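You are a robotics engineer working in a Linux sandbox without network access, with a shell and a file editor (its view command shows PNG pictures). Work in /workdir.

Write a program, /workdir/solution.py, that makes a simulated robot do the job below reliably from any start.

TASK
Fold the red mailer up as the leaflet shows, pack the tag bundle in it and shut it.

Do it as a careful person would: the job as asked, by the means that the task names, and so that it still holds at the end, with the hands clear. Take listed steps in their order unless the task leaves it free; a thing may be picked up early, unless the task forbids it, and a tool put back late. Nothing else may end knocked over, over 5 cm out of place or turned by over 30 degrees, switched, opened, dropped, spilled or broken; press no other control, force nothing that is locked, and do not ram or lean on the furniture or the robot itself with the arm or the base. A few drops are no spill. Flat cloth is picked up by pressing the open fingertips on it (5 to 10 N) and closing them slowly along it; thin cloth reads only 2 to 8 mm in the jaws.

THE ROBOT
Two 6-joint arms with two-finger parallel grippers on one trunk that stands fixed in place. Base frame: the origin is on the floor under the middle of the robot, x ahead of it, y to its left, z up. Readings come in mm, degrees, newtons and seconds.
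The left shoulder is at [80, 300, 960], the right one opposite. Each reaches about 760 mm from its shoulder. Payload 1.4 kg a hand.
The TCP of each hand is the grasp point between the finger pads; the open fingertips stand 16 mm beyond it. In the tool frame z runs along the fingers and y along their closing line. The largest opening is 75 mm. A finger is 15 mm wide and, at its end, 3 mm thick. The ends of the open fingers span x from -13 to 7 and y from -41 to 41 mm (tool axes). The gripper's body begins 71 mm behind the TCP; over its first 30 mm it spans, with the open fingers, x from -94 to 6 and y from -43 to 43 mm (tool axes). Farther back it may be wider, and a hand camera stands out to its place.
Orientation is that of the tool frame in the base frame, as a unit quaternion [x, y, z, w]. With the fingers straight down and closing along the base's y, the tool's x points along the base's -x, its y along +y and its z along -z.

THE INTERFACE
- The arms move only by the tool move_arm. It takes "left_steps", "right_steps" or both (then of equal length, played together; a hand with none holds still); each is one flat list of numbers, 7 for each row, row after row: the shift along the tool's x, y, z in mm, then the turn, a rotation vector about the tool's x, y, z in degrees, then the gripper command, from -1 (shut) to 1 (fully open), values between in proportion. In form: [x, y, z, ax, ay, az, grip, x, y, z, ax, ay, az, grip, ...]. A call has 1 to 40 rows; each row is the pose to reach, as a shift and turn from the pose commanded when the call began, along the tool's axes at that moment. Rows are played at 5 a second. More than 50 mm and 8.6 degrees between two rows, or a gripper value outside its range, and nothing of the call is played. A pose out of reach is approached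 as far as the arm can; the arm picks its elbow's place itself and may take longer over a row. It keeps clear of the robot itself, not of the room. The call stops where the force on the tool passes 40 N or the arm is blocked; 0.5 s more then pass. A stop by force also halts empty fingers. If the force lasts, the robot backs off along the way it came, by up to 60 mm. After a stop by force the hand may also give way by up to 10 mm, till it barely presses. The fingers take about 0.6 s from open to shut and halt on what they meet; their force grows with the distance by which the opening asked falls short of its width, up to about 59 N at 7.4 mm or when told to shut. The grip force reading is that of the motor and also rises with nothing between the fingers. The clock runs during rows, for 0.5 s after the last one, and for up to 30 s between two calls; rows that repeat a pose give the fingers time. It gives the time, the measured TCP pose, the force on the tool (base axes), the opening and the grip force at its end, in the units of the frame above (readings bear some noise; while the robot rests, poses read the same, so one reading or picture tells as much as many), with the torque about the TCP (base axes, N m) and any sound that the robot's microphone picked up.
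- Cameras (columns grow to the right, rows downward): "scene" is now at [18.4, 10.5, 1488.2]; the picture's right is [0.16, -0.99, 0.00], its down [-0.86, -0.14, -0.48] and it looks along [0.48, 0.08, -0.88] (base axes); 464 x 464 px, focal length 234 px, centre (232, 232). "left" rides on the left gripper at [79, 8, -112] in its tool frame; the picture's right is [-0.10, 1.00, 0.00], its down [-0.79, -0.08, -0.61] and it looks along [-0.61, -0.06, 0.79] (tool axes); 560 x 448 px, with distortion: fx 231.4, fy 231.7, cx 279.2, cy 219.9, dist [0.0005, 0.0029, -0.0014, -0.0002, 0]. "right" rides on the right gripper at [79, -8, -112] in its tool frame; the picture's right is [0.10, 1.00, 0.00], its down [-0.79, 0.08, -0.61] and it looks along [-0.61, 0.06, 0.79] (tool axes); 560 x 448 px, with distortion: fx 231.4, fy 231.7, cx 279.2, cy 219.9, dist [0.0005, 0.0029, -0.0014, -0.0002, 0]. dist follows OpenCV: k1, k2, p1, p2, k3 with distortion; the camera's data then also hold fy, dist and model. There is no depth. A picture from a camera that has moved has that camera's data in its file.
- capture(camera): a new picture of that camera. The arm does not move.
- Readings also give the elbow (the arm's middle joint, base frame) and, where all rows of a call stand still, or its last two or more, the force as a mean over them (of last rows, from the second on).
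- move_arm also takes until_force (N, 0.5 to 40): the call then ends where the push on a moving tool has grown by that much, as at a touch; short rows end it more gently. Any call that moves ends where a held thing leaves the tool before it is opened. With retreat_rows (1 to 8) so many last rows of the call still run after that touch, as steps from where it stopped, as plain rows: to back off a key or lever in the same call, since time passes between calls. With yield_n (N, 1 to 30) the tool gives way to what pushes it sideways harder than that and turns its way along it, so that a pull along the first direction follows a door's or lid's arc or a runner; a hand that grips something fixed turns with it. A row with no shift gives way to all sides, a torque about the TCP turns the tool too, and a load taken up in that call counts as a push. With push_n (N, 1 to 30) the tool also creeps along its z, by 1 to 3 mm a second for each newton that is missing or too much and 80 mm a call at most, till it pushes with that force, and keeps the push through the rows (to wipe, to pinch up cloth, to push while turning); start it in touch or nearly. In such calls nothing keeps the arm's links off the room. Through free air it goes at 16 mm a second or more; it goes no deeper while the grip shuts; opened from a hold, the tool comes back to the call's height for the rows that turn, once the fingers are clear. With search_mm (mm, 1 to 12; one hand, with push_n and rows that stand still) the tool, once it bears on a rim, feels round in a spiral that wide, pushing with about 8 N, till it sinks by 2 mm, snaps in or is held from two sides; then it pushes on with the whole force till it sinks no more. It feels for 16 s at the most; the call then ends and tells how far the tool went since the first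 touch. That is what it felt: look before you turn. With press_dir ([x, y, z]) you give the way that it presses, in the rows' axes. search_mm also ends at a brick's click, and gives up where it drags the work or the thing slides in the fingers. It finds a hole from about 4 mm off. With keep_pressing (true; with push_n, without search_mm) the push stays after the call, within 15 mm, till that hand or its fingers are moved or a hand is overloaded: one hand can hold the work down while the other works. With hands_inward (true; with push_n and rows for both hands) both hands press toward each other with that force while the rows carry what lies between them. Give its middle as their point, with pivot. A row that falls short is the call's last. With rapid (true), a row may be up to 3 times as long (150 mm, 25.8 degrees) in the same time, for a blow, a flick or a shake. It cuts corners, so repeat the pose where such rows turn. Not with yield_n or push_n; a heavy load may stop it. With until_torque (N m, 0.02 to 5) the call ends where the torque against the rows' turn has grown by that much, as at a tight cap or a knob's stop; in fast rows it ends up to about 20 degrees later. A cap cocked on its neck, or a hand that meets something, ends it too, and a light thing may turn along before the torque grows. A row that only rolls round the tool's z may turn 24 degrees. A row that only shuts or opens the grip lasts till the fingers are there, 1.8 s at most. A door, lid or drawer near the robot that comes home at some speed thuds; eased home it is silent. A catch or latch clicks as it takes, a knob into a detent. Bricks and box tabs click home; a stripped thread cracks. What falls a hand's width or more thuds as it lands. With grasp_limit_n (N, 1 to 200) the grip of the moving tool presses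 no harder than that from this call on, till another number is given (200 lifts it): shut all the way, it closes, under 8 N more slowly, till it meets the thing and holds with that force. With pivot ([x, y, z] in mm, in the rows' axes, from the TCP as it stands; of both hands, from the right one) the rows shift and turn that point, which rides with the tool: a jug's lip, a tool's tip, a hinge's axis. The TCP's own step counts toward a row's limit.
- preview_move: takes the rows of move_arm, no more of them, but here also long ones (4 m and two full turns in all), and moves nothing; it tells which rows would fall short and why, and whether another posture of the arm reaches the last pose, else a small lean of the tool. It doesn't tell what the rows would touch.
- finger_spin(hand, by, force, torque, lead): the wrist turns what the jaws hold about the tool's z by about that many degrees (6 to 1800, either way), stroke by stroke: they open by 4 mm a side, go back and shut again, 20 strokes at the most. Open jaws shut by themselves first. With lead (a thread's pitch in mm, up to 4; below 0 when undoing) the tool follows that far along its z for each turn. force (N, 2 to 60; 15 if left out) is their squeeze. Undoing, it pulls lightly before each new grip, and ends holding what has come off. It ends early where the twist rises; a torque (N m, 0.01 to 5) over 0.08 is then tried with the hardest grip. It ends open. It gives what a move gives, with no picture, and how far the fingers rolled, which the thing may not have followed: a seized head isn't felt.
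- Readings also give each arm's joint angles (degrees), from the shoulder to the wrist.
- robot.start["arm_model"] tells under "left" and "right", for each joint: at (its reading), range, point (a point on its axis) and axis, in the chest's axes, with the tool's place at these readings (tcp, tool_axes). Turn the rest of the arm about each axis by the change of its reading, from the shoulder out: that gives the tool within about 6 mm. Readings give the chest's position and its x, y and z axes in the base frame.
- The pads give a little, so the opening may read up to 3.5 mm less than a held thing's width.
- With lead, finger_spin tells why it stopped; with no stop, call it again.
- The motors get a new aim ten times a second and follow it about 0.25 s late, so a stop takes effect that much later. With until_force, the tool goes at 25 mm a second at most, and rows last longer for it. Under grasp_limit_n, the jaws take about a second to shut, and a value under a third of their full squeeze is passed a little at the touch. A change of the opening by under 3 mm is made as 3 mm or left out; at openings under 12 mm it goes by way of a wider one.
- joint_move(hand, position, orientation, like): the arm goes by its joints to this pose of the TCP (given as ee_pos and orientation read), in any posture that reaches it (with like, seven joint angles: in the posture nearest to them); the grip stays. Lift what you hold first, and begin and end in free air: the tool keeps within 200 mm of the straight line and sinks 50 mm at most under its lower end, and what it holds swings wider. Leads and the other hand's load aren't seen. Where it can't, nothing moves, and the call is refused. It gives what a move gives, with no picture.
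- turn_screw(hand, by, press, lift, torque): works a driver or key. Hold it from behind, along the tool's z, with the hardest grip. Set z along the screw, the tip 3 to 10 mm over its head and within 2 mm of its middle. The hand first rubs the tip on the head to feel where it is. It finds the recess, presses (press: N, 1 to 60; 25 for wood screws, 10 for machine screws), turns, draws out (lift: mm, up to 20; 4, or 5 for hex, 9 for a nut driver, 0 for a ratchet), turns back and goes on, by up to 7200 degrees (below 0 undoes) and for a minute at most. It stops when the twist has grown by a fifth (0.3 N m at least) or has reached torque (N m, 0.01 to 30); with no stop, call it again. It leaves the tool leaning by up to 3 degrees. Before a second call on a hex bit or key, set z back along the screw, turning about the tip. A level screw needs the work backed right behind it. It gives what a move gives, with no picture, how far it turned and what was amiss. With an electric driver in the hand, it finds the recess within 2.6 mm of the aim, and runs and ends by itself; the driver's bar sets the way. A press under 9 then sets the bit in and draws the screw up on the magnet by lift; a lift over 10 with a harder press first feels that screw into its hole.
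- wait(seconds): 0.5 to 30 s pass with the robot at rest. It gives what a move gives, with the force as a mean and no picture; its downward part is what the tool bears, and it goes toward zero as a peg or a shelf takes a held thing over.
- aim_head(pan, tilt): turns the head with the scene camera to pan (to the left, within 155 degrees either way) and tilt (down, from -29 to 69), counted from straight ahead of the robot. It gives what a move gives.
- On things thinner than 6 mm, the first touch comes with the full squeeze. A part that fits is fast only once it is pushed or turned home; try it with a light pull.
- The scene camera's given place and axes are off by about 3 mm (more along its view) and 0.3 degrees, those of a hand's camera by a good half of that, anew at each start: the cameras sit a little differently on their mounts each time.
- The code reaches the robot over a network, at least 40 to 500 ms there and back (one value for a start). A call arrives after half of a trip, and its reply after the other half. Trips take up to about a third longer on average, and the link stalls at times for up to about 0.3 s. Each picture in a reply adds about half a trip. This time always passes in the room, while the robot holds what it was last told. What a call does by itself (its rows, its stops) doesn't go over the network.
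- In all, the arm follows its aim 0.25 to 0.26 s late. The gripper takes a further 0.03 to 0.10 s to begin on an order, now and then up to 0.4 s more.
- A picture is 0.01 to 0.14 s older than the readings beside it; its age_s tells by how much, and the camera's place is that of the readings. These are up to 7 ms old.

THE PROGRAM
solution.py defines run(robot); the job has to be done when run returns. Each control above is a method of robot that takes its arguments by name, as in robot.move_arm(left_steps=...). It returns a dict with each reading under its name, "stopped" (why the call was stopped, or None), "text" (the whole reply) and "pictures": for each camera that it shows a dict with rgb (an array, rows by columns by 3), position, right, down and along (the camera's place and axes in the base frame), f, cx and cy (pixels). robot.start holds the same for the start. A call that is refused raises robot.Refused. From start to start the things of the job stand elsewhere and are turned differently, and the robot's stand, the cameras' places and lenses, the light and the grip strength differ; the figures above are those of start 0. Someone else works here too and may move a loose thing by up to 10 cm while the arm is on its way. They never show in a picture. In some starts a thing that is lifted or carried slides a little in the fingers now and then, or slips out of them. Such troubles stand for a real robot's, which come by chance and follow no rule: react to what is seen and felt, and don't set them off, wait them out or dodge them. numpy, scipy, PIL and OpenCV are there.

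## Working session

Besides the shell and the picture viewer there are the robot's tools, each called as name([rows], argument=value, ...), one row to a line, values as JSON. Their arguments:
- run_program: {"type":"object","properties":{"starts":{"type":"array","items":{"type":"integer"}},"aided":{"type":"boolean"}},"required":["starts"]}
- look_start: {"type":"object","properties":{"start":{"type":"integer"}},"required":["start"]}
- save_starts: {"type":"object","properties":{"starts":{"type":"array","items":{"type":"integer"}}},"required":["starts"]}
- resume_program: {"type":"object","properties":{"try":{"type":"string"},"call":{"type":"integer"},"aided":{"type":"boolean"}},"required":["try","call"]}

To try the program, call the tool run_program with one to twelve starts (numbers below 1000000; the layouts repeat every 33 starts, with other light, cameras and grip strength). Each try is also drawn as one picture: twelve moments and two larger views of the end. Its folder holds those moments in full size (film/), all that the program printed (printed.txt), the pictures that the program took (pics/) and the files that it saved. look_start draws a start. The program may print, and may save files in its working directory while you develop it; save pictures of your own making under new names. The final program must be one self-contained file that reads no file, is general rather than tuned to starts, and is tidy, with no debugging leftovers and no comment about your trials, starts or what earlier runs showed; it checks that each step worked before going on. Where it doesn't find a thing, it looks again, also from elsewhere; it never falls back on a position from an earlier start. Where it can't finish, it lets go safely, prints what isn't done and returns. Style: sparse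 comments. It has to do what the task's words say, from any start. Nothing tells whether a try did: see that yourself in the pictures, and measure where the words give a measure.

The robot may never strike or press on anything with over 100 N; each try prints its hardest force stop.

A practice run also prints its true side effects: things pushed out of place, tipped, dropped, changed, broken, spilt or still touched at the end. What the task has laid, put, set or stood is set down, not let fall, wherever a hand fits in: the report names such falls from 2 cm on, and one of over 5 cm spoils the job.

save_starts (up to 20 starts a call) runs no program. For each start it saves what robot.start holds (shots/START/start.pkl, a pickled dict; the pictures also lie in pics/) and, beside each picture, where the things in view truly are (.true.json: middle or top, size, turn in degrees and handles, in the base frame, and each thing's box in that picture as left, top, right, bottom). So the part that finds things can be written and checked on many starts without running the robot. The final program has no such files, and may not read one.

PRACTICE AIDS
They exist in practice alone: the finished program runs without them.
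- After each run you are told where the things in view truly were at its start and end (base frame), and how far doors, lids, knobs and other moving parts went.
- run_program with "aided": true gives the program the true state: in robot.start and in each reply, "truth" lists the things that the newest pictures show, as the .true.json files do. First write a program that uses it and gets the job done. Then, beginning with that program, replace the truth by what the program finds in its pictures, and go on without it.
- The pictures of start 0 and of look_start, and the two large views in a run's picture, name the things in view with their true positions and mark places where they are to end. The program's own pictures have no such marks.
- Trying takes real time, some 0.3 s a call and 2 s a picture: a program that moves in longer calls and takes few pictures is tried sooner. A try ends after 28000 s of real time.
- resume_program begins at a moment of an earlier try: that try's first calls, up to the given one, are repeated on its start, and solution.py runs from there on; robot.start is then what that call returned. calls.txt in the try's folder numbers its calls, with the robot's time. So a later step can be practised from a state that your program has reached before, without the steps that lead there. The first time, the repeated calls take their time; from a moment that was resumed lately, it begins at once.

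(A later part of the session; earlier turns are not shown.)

```bash
cd /workdir && ls && wc -l dev/*.py && cat mk.sh
```

```text
__pycache__
dev
lib.py
mk.sh
o
pics
runs
sheet.py
shots
solution.py
start0
tab.py
v
   125 dev/a_kin.py
   130 dev/b_model.py
   262 dev/c_view.py
   152 dev/d_arm.py
   119 dev/dbg.py
    73 dev/e_room.py
    17 dev/edges.py
   126 dev/f_hands.py
    24 dev/fitb.py
    30 dev/fitc.py
   171 dev/g_eyes.py
   244 dev/h_move.py
   351 dev/k_job.py
    11 dev/layouts.py
     3 dev/mom.py
    60 dev/mosaic.py
    11 dev/off.py
    28 dev/ops.py
    16 dev/ortho.py
    14 dev/t_flat.py
    15 dev/vis0.py
     4 dev/x1.py
  1986 total
#!/bin/bash
# mk.sh X.py [state.pk]
cd /workdir; cat dev/[a-m]_*.py > lib.py; cat lib.py dev/dbg.py > solution.py
if [ -n "$2" ]; then echo "STATE='$(base64 -w0 $2)'" >> solution.py; fi
cat "$1" >> solution.py; python3 -m py_compile solution.py
```

```bash
cd /workdir && cat dev/a_kin.py dev/b_model.py
```

```text
import copy

import cv2
import numpy as np
from scipy.ndimage import maximum_filter1d
from scipy.optimize import least_squares
from scipy.spatial import ConvexHull
from scipy.spatial.transform import Rotation

HANDS = ('left', 'right')
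SIGN = {'left': 1.0, 'right': -1.0}
OTHER = {'left': 'right', 'right': 'left'}
TABLE = 740.0
UP = np.array([0.0, 0.0, 1.0])

# ---------------------------------------------------------------- arms

LIMITS = np.array([[-148, 173], [-88, 118], [2, 175], [-88, 88], [2, 178], [-118, 118]], float)
ZERO = np.array([0, 0, 13.77, -13.77, 90, 0])
UPPER, FORE, LINK = 264.0, 252.25, 74.0
WRIST = np.array([-44.0, 0.0, -166.3])
STIFF = np.array([340, 430, 300, 18, 18, 16.0])  # N m / rad
FLEX = 0.2  # share of a joint's give that its motor doesn't read
# joint offsets, shoulder shift and tilt, camera shift and turn
CAL_MEAN = np.array([0, 0.25, 0.1, 0, 0, 0, 0, 0, -1.5, 0.1, -0.85, 0, 0, 0, 0, 0, 0])
CAL_SD = np.array([0.5, 0.5, 0.5, 2.5, 2.5, 2.5, 12, 8, 3, 0.3, 0.4, 1.5, 1.5, 2, 0.2, 0.2, 0.2])


def vec(*a):
    return np.array(a, float)


def cos(degrees):
    return np.cos(np.radians(degrees))


def sin(degrees):
    return np.sin(np.radians(degrees))


def unit(v):
    v = np.asarray(v, float)
    return v / np.linalg.norm(v)


def cross(a, b):
    return np.array([a[1] * b[2] - a[2] * b[1], a[2] * b[0] - a[0] * b[2], a[0] * b[1] - a[1] * b[0]])


def spin(degrees):
    return cv2.Rodrigues(np.radians(np.asarray(degrees, float)))[0]


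def rotvec(R):
    return Rotation.from_matrix(R).as_rotvec(degrees=True)


def frame(z, x):
    z = unit(z)
    x = unit(np.asarray(x, float) - z * np.dot(x, z))
    return np.column_stack([x, cross(z, x), z])


def wrap(degrees):
    return (degrees + 180) % 360 - 180


def shoulder(hand):
    return vec(60, 300 * SIGN[hand], 960)


def ik(hand, p, R):
    """Joint angles of a TCP pose, and by how many degrees they stay inside their ranges."""
    s = SIGN[hand]
    w = p + R @ WRIST - shoulder(hand)
    a = np.arctan2(w[1], w[0])
    out, side = vec(np.cos(a), np.sin(a), 0), vec(-np.sin(a), np.cos(a), 0)
    z = R[:, 2]
    pitch = np.arctan2(z @ out, z[2]) % (2 * np.pi)
    r, h = np.hypot(w[0], w[1]) - 20 - LINK * np.sin(pitch), w[2] - LINK * np.cos(pitch)
    d = np.hypot(r, h)
    elbow = np.arccos(np.clip((d * d - UPPER ** 2 - FORE ** 2) / (2 * UPPER * FORE), -1, 1))
    lift = np.arctan2(r, h) - np.arctan2(FORE * np.sin(elbow), UPPER + FORE * np.cos(elbow))
    x0 = out * np.cos(pitch) - UP * np.sin(pitch)
    roll = np.arctan2(cross(x0, R[:, 0]) @ z, x0 @ R[:, 0])
    yaw = np.arcsin(np.clip(z @ side, -1, 1))
    q = np.degrees([-s * a, lift, elbow, pitch - lift - elbow, s * yaw, -s * roll]) + ZERO
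    return q, min((q - LIMITS[:, 0]).min(), (LIMITS[:, 1] - q).min(), (UPPER + FORE - d) / 2)


def fk(hand, q):
    """TCP pose at the joint angles q, with each joint's axis and a point on it."""
    s = SIGN[hand]
    q = np.radians(q - ZERO)
    a = -s * q[0]
    out, side = vec(np.cos(a), np.sin(a), 0), vec(-np.sin(a), np.cos(a), 0)
    way = [out * np.sin(t) + UP * np.cos(t) for t in np.cumsum(q[1:4])]
    points = np.cumsum([shoulder(hand), 20 * out, UPPER * way[0], FORE * way[1], LINK * way[2], 0 * UP], axis=0)
    x0 = cross(side, way[2])
    z = way[2] * np.cos(q[4]) + side * np.sin(s * q[4])
    x = x0 * np.cos(q[5]) - s * cross(z, x0) * np.sin(q[5])
    R = np.column_stack([x, cross(z, x), z])
    return points[5] - R @ WRIST, R, np.array([-s * UP, side, side, side, -s * x0, -s * z]), points


def levers(axes, points, at):
    """Joint torques (N m) for each newton at a point."""
    return np.cross(axes, at - points) / 1000


def sag(hand, q):
    p, R, axes, points = fk(hand, q)
    torque = np.zeros(6)
    for centre, mass, n in (((points[1] + points[2]) / 2, 1.4, 2), ((points[2] + points[3]) / 2, 1.0, 3),
                            ((points[3] + points[4]) / 2, 0.45, 4), (points[4] + 20 * R[:, 2], 0.4, 5),
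                            (p + R @ vec(-35, 0, -95), 0.6, 6)):
        torque[:n] -= 9.81 * mass * levers(axes[:n], points[:n], centre)[:, 2]
    return FLEX * np.degrees(torque / STIFF)


def true_pose(hand, cal, q):
    """Where the tool truly is, q being the read angles with their unread give added."""
    p, R = fk(hand, q + cal[:6])[:2]
    B = spin([cal[9], cal[10], 0])
    return shoulder(hand) + cal[6:9] + B @ (p - shoulder(hand)), B @ R


# ---------------------------------------------------------------- the mailer
# Its frame: origin on the table under the middle of the bottom, u along the box, v toward the lid, z up.

CARD = 1.6
SIDE, TOP, INNER, END = 80.8, 127.8, 132.55, 178.0
WALL, RIM, LID, TUCK, TIP = 46.0, 92.7, 93.1, 182.7, 223.9
EAR, WING = 78.4, 72.4


def both_sides(half):
    return half + [(-u, v) for u, v in half[::-1] if u]


def build_panels():
    """name: (parent, point on the crease, its direction, outline when flat)."""
    notch = [(0, -82), (5.5, -83.4), (9.3, -87), (10.8, -RIM)]
    ear = [(EAR, 47.8), (116, 47.8), (120.1, 52), (120.1, 75.3), (95.2, 90.2), (EAR, 91.2)]
    wing = [(WING, 95), (81.4, 96.7), (92.4, 104.8), (102.8, 118.1), (111.2, 132.9), (111.2, 164.2), (WING, 177.8)]
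    tuck = [(68.3, TUCK), (68.3, 203.4), (66, 213), (57.6, 221.2), (48.5, TIP)]
    panels = {
        'bottom': (None, None, None, both_sides([(SIDE, -WALL), (SIDE, WALL)])),
        'front': ('bottom', (0, -WALL), (-1, 0), both_sides(notch + [(EAR, -RIM), (EAR, -WALL)])),
        'back': ('bottom', (0, WALL), (1, 0), both_sides([(EAR, WALL), (EAR, LID)])),
        'lid': ('back', (0, LID), (1, 0), both_sides([(WING, LID), (WING, TUCK)])),
        'tuck': ('lid', (0, TUCK), (1, 0), both_sides(tuck)),
    }
    for s in (-1, 1):
        for name, parent, u, outline in (
                ('outer', 'bottom', SIDE, [(SIDE, -46.4), (TOP, -46.4), (TOP, 46.4), (SIDE, 46.4)]),
                ('top', ('outer', s), TOP, [(TOP, -43.8), (INNER, -43.5), (INNER, 43.5), (TOP, 43.8)]),
                ('inner', ('top', s), INNER, [(INNER, -43.5), (END, -40.7), (END, 40.7), (INNER, 43.5)]),
                ('front ear', 'front', EAR, [(u, -v) for u, v in ear[::-1]]),
                ('back ear', 'back', EAR, ear),
                ('wing', 'lid', WING, wing)):
            panels[name, s] = (parent, (s * u, 0), (0, -s), [(s * u, v) for u, v in outline[::s]])
    return panels


PANELS = build_panels()
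CREASES = [name for name in PANELS if name != 'bottom']


class Mailer:
    """Where the mailer stands and how far each crease is folded."""

    def __init__(self, place, angles=None):
        self.place = np.array(place, float)  # x, y, turn of u
        self.angles = {**dict.fromkeys(CREASES, 0.0), **(angles or {})}
        self.R = spin([0, 0, self.place[2]])
        self.origin = vec(self.place[0], self.place[1], TABLE)
        self.poses = {'bottom': (self.R, self.origin)}

    def but(self, angles):
        return Mailer(self.place, {**self.angles, **angles})

    def at_place(self, place):
        return Mailer(place, self.angles)

    def pose(self, name):
        if name not in self.poses:
            parent, at, axis, _ = PANELS[name]
            R, t = self.pose(parent)
            Q, at = spin(vec(*axis, 0) * self.angles[name]), vec(*at, CARD / 2)
            self.poses[name] = R @ Q, t + R @ (at - Q @ at)
        return self.poses[name]

    def at(self, u, v, z=0.0, on='bottom'):
        R, t = self.pose(on)
        return t + R @ vec(u, v, z)

    def way(self, u, v, z=0.0, on='bottom'):
        return self.pose(on)[0] @ vec(u, v, z)

    def local(self, p, on='bottom'):
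        R, t = self.pose(on)
        return (p - t) @ R

    def corners(self, name):
        R, t = self.pose(name)
        return OUTLINES[name] @ R.T + t


OUTLINES = {name: np.array([(u, v, CARD / 2) for u, v in panel[3]]) for name, panel in PANELS.items()}


def panel_grid(outline, step=11):
    low, high = outline.min(0), outline.max(0)
    inner = [(u, v, CARD / 2) for u in np.arange(low[0] + 2, high[0], step) for v in np.arange(low[1] + 2, high[1], step)
             if cv2.pointPolygonTest(outline[:, :2].astype(np.float32), (u, v), False) > 0]
    rim = [a + (b - a) * t for a, b in zip(outline, np.roll(outline, -1, axis=0))
           for t in np.linspace(0, 1, int(np.linalg.norm(b - a) / step) + 1, endpoint=False)]
    return np.array(inner + rim)


GRIDS = {name: panel_grid(outline) for name, outline in OUTLINES.items()}


def card_points(box, skip=(), only=PANELS):
    return np.vstack([GRIDS[name] @ box.pose(name)[0].T + box.pose(name)[1] for name in only if name not in skip])


class Bundle:
    SIZE = vec(105, 55, 22)

    def __init__(self, place, match=1.0):
        self.place, self.match = np.array(place, float), match  # x, y, turn of its long side
        self.R, self.origin = spin([0, 0, self.place[2]]), vec(*self.place[:2], TABLE)

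    def points(self):
        grid = np.mgrid[-0.5:0.5:9j, -0.5:0.5:5j, 0:1:3j].reshape(3, -1).T
        return grid * self.SIZE @ self.R.T + self.origin

    def gap(self, points):
        """How far the nearest of some points is from it, seen from above."""
        beyond = np.abs((points - self.origin) @ self.R)[:, :2] - self.SIZE[:2] / 2
        return (np.linalg.norm(np.maximum(beyond, 0), axis=1) + np.minimum(beyond.max(1), 0)).min()


class Table:
    def __init__(self, front, right, left, leaflet):
        self.front, self.right, self.left, self.leaflet = front, right, left, leaflet

    def margin(self, p):
        return min(p[0] - self.front, p[1] - self.right, self.left - p[1])

    def leaflet_gap(self, points):
        height = points[:, 2] - TABLE
        return np.max([self.leaflet[0] + 0.35 * height - points[:, 0], self.leaflet[1] - points[:, 1], height - 320], axis=0).min()
```

```bash
cd /workdir && cat dev/c_view.py
```

```text
# ---------------------------------------------------------------- pictures

class View:
    """A picture with the place of its camera."""

    def __init__(self, picture):
        self.rgb = picture['rgb'].astype(np.float32)
        u, _, vt = np.linalg.svd(np.column_stack([picture[k] for k in ('right', 'down', 'along')]))
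        self.position, self.axes = np.array(picture['position'], float), u @ vt
        self.focal = vec(picture['f'], picture.get('fy', picture['f']))
        self.centre = vec(picture['cx'], picture['cy'])
        self.dist = picture.get('dist', np.zeros(5))
        self.smooth = cv2.GaussianBlur(self.rgb, (0, 0), 0.5)
        self.red = reddish(self.smooth)
        self.hidden = np.zeros(self.red.shape, np.uint8)
        self.doubt = 1.0, 0.15  # of its place, in mm and degrees

    def nudged(self, by):
        view = copy.copy(self)
        view.position, view.axes = self.position + by[:3], spin(by[3:6]) @ self.axes
        return view

    def project(self, points):
        c = (points - self.position) @ self.axes
        z = np.where(c[..., 2] > 15, c[..., 2], np.nan)
        x, y = c[..., 0] / z, c[..., 1] / z
        k1, k2, p1, p2, k3 = self.dist
        r2 = np.minimum(x * x + y * y, 4)
        k = 1 + r2 * (k1 + r2 * (k2 + r2 * k3))
        xy = np.stack([x * k + 2 * p1 * x * y + p2 * (r2 + 2 * x * x), y * k + p1 * (r2 + 2 * y * y) + 2 * p2 * x * y], -1)
        return xy * self.focal + self.centre

    def shows(self, px, margin=4):
        h, w = self.red.shape
        px = np.nan_to_num(px)
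        inside = (px[..., 0] > margin) & (px[..., 0] < w - margin) & (px[..., 1] > margin) & (px[..., 1] < h - margin)
        return inside & (self.hidden[px[..., 1].clip(0, h - 1).astype(int), px[..., 0].clip(0, w - 1).astype(int)] == 0)

    def paint(self, pieces):
        """The pixels that convex pieces cover, each given by points."""
        mask = np.zeros(self.red.shape, np.uint8)
        for px in map(self.project, pieces):
            px = px[np.isfinite(px[:, 0])]
            if len(px) > 2:
                cv2.fillConvexPoly(mask, cv2.convexHull(np.round(px * 8).astype(np.int32)), 1, shift=3)
        return mask

    def from_above(self, image, xs, ys, z=TABLE):
        """An image laid out on a level plane: rows along x, columns along y."""
        x, y = np.meshgrid(xs, ys, indexing='ij')
        px = np.nan_to_num(self.project(np.stack([x, y, np.full(x.shape, z)], -1)), nan=-9).astype(np.float32)
        return cv2.remap(image.astype(np.float32), px[..., 0], px[..., 1], cv2.INTER_LINEAR)

    def votes(self, mask):
        return (2.0 * mask - 1) * (self.hidden == 0)


def reddish(rgb):
    return (rgb[..., 0] > 1.8 * rgb[..., 1] + 4) & (rgb[..., 2] > 0.6 * rgb[..., 1] - 6)


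def flat_labels():
    """Which panel each spot of the flat blank belongs to, four spots a millimetre."""
    labels = np.full((1920, 1920), 255, np.uint8)
    for k, outline in enumerate(OUTLINES.values()):
        cv2.fillPoly(labels, [np.round((outline[:, 1::-1] + 240) * 4).astype(np.int32)], k)
    return labels


def edge_points(step=3.5):
    """Points along each panel's outline: panel, point, outward normal."""
    rows = []
    for k, outline in enumerate(OUTLINES.values()):
        for a, b in zip(outline, np.roll(outline, -1, axis=0)):
            count = int(np.linalg.norm(b - a) / step)
            rows += [[k, *a + (b - a) * (i + 0.5) / count, *unit(cross(b - a, UP))] for i in range(count)]
    rows = np.array([row for row in rows if abs(row[1]) < END - 1 or abs(row[2]) > 12])
    return rows[:, 0].astype(int), rows[:, 1:4], rows[:, 4:]


def carries(crease, name):
    return name is not None and (name == crease or carries(crease, PANELS[name][0]))


LABELS = flat_labels()
EDGE_PANEL, EDGE_POINT, EDGE_NORMAL = edge_points()
CARRIES = np.array([[carries(crease, name) for crease in CREASES] for name in PANELS])


def covered(mailer, eye, points):
    """Whether the rays from an eye through the points meet card."""
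    met = np.zeros(len(points), bool)
    for k, name in enumerate(PANELS):
        start = mailer.local(eye, name)
        ray = mailer.local(points, name) - start
        far = (CARD / 2 - start[2]) / np.where(ray[:, 2] == 0, 1e-9, ray[:, 2])
        spot = np.round((start[:2] + far[:, None] * ray[:, :2] + 240) * 4).clip(0, 1919).astype(int)
        met |= (far > 0) & (LABELS[spot[:, 0], spot[:, 1]] == k)
    return met


def outline(view, mailer):
    """The mailer's outline as a camera would see it: panels, points, pixels and outward directions in the picture."""
    R, t = (np.array(x)[EDGE_PANEL] for x in zip(*map(mailer.pose, PANELS)))
    P, N, Z = np.einsum('nij,nj->ni', R, EDGE_POINT) + t, np.einsum('nij,nj->ni', R, EDGE_NORMAL), R[:, :, 2]
    along, ray = np.cross(Z, N), P - view.position
    out = np.cross(along, ray)
    out *= (np.sign((out * N).sum(1)) / np.linalg.norm(out, axis=1))[:, None]
    pixel = np.linalg.norm(ray, axis=1, keepdims=True) / view.focal[0]
    free = ~covered(mailer, view.position, P + 0.6 * out) & ~covered(mailer, view.position, P + 3 * pixel * out)
    P = P + out * CARD / 2 * np.abs((Z * out).sum(1, keepdims=True))
    px = view.project(P)
    n = (view.project(P + along) - px)[:, ::-1] * (1, -1)
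    n *= (np.sign((n * (view.project(P + out) - px)).sum(1)) / np.linalg.norm(n, axis=1))[:, None]
    ok = free & np.isfinite(n[:, 0]) & view.shows(px - 3 * n) & view.shows(px + 3 * n)
    return EDGE_PANEL[ok], P[ok], px[ok], n[ok]


def edge_offsets(view, px, n, reach):
    """How far out from each pixel the nearest border of the red lies; NaN where there is none."""
    line = (px[:, None] + np.arange(-reach - 4, reach + 4.1, 0.5)[:, None] * n[:, None]).astype(np.float32)
    rgb = cv2.remap(view.smooth, line[..., 0], line[..., 1], cv2.INTER_LINEAR)
    red, green = reddish(rgb), rgb[..., 1]
    step = green[:, 4:] - green[:, :-4]
    a, b, c = step[:, 5:-7], step[:, 6:-6], step[:, 7:-5]
    found = (b >= a) & (b > c) & (b > 9) & (red[:, :-16] | red[:, 4:-12]) & ~red[:, 16:] & view.shows(line[:, 12:-4])
    found &= b > 0.6 * maximum_filter1d(step, 13, axis=1)[:, 6:-6]
    offsets = np.arange(-reach, reach + 0.1, 0.5) + 0.25 * (a - c) / np.minimum(a - 2 * b + c, -1e-3)
    offsets = np.where(found, offsets, np.nan)
    return offsets[np.arange(len(px)), np.nan_to_num(np.abs(offsets), nan=999).argmin(1)]


def slopes(view, mailer, panel, P, n):
    """How outline pixels move with the mailer's place and creases, and with the camera's place and the red's spread."""
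    g = np.column_stack([((view.project(P + 0.1 * e) - view.project(P)) * n).sum(1) * 10 for e in np.eye(3)])

    def turning(axis, at):
        return np.radians((g * np.cross(axis, P - at)).sum(1))
    creases = [turning(mailer.way(*axis, 0, parent), mailer.at(*at, CARD / 2, parent)) for parent, at, axis, _ in map(PANELS.get, CREASES)]
    return (np.column_stack([g[:, :2], turning(UP, mailer.origin), np.array(creases).T * CARRIES[panel]]),
            np.column_stack([-g, *[-turning(e, view.position) for e in np.eye(3)], np.ones(len(P))]))


class Fit:
    """The mailer and the cameras, moved from a guess till the outlines match the pictures."""

    def __init__(self, views, guess, doubt, reaches=(24, 24, 16, 16, 10, 6, 4, 3, 2)):
        size = len(doubt)
        prior = np.diag(1 / np.concatenate([doubt] + [[*np.repeat(view.doubt, 3), 0.3] for view in views]) ** 2)
        x, self.mailer, self.views = np.zeros(len(prior)), guess, list(views)
        for reach in reaches:
            H, pull, misses = prior.copy(), -prior @ x, []
            for k, view in enumerate(self.views):
                panel, P, px, n = outline(view, self.mailer)
                if len(P) < 3:
                    continue
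                span = max(min(reach, int(reach * 1.6 * view.focal[0] / np.linalg.norm(P.mean(0) - view.position))), 2)
                miss = edge_offsets(view, px, n, span) - x[size + 7 * k + 6]
                ok = np.isfinite(miss)
                J = np.zeros((ok.sum(), len(x)))
                J[:, :size], J[:, size + 7 * k:size + 7 * k + 7] = slopes(view, self.mailer, panel[ok], P[ok], n[ok])
                scale = max(span / 4, 0.6)
                weight = 1 / (scale ** 2 + miss[ok] ** 2)
                H += J.T * weight @ J
                pull += J.T * weight @ miss[ok]
                misses += list(miss)
            x += np.linalg.solve(H, pull)
            self.mailer = Mailer(guess.place + x[:3], {name: guess.angles[name] + d for name, d in zip(CREASES, x[3:size])})
            self.views = [view.nudged(x[size + 7 * k:]) for k, view in enumerate(views)]
        self.spread = np.linalg.inv(H)
        self.matched = int((np.abs(misses) < 1.2).sum())
        self.share = self.matched / max(len(misses), 1)

    def cover(self):
        """The red area, in square millimetres, that the fitted mailer explains, less the other area that it claims."""
        pieces = [card_points(self.mailer, only=[name]) for name in PANELS]
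        return sum((view.paint(pieces) * view.votes(view.red)).sum() * np.sum((self.mailer.origin - view.position) ** 2) / view.focal.prod()
                   for view in self.views)


def doubts(place=(8, 8, 5), angle=3, loose=()):
    return np.r_[place, [15 if name in loose else angle for name in CREASES]]


def best_match(image, stamp, turns):
    """Row, column and turn at which a stamp covers most of an image's votes, with that sum."""
    best = -np.inf, None
    for turn in turns:
        score = cv2.filter2D(image, -1, stamp(turn), borderType=cv2.BORDER_CONSTANT)
        best = max(best, (score.max(), (*np.unravel_index(score.argmax(), score.shape), turn)), key=lambda x: x[0])
    return best


def stamp_of(pieces, step, radius, rim=0):
    size = int(radius / step)
    stamp = np.zeros((2 * size + 1, 2 * size + 1), np.uint8)
    for piece in pieces:
        cv2.fillConvexPoly(stamp, cv2.convexHull(np.round((piece[:, 1::-1] / step + size) * 8).astype(np.int32)), 1, shift=3)
    around = cv2.dilate(stamp, np.ones((3, 3), np.uint8), iterations=int(rim / step)) - stamp
    return stamp.astype(np.float32) - around


def search_mailer(view, mailer, step=4):
    """The place anywhere on the table that suits a mailer, folded as this one, best."""
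    xs, ys = np.arange(0, 1000, step), np.arange(-550, 750, step)

    def stamp(turn):
        turned = Mailer((*mailer.place[:2], turn), mailer.angles)
        rays = [turned.corners(name) - view.position for name in PANELS]
        return stamp_of([view.position + ray * (TABLE - view.position[2]) / ray[:, 2:] - turned.origin for ray in rays], step, 300)
    i, j, turn = best_match(view.from_above(view.votes(view.red), xs, ys), stamp, range(-180, 180, 5))[1]
    return Mailer((xs[i], ys[j], turn), mailer.angles)


GREEN_PATCHES = [np.array([(a, b, 0) for a, b in corners], float) for corners in (
    ((8, -27), (39, -27), (52, -14), (52, 14), (39, 27), (8, 27)), ((-52, -27), (-27, -27), (-27, 27), (-52, 27)))]


def search_bundle(view, near=None):
    """The bundle by the two green patches on its top, anywhere or near a place; None if it doesn't show."""
    r, g, b = np.moveaxis(view.smooth, -1, 0)
    green = np.clip((g / (r + 2) - 0.94) * 6, 0, 1) * np.clip((g / (b + 2) - 1.03) * 10, 0, 1) * (view.hidden == 0)
    xs, ys = np.arange(150, 1000, 3), np.arange(-550, 650, 3)
    if near is not None:
        xs, ys = near[0] + np.arange(-190, 190, 3), near[1] + np.arange(-190, 190, 3)
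    turns = range(-180, 180, 6)
    for step in (3, 1):
        top = view.from_above(green, xs, ys, TABLE + Bundle.SIZE[2])
        size = 2 * int(7 / step) + 1
        top = cv2.morphologyEx(top, cv2.MORPH_CLOSE, cv2.getStructuringElement(cv2.MORPH_ELLIPSE, (size, size)))
        score, (i, j, turn) = best_match(top, lambda t: stamp_of([p @ spin([0, 0, t]).T for p in GREEN_PATCHES], step, 72, 9), turns)
        place = xs[i], ys[j], turn
        xs, ys = place[0] + np.arange(-90, 90), place[1] + np.arange(-90, 90)
        turns = [turn + flip + d for flip in (0, 180) for d in np.arange(-9, 10, 1.5)]
    return Bundle(place, score / 3600) if score > 1100 else None


def search_table(view, on):
    """The table's edges and the front right corner of the leaflet; on is a spot on the table."""
    xs, ys = np.arange(120, 1000, 2), np.arange(-600, 900, 2)
    r, g, b, red, hidden = (view.from_above(x, xs, ys) for x in (*np.moveaxis(view.smooth, -1, 0), view.red, view.hidden))
    known = cv2.erode(((red + hidden < 0.1) & (r > 0)).astype(np.uint8), np.ones((5, 5), np.uint8)) > 0
    light, tint = np.log(r + g + 10), (r - b) / (r + 5)
    near = np.outer(np.abs(xs - on[0] - 50) < 110, np.abs(ys - on[1]) < 220) & known
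    light, tint = light - np.median(light[near]), tint - np.median(tint[near])
    wood = np.clip(1.5 - np.abs(light) / 0.16 - np.abs(tint) / 0.08, -1, 1) * known

    def ends(votes, middle):
        total = np.cumsum(votes)
        return total[:middle].argmin(), middle + total[middle:].argmax()
    right, left = ends(wood[np.abs(xs - on[0] - 40) < 80].sum(0), np.searchsorted(ys, on[1]))
    front = ends(wood[:, right:left].sum(1), np.searchsorted(xs, on[0]))[0]
    steps = (np.clip(np.roll(light, -2, 0) - np.roll(light, 2, 0), -0.3, 0.3) * known)[:, right:left].sum(1)
    front += steps[max(front - 6, 0):front + 7].argmax() - min(front, 6)
    pale = ((tint < -0.15) & (light > -0.45) & known).astype(np.uint8)
    pale[:front + 125] = pale[front + 265:] = pale[:, :right + 8] = pale[:, left - 8:] = 0
    count, labels, stats, _ = cv2.connectedComponentsWithStats(cv2.dilate(pale, np.ones((5, 5), np.uint8)))
    i, j = np.nonzero(pale * np.isin(labels, 1 + np.flatnonzero(stats[1:, cv2.CC_STAT_AREA] > 1200)))
    leaflet = vec(xs[i.min()], ys[j.min()]) if len(i) else vec(xs[front] + 360, ys[right])
    return Table(xs[front], ys[right], ys[left], leaflet)
```

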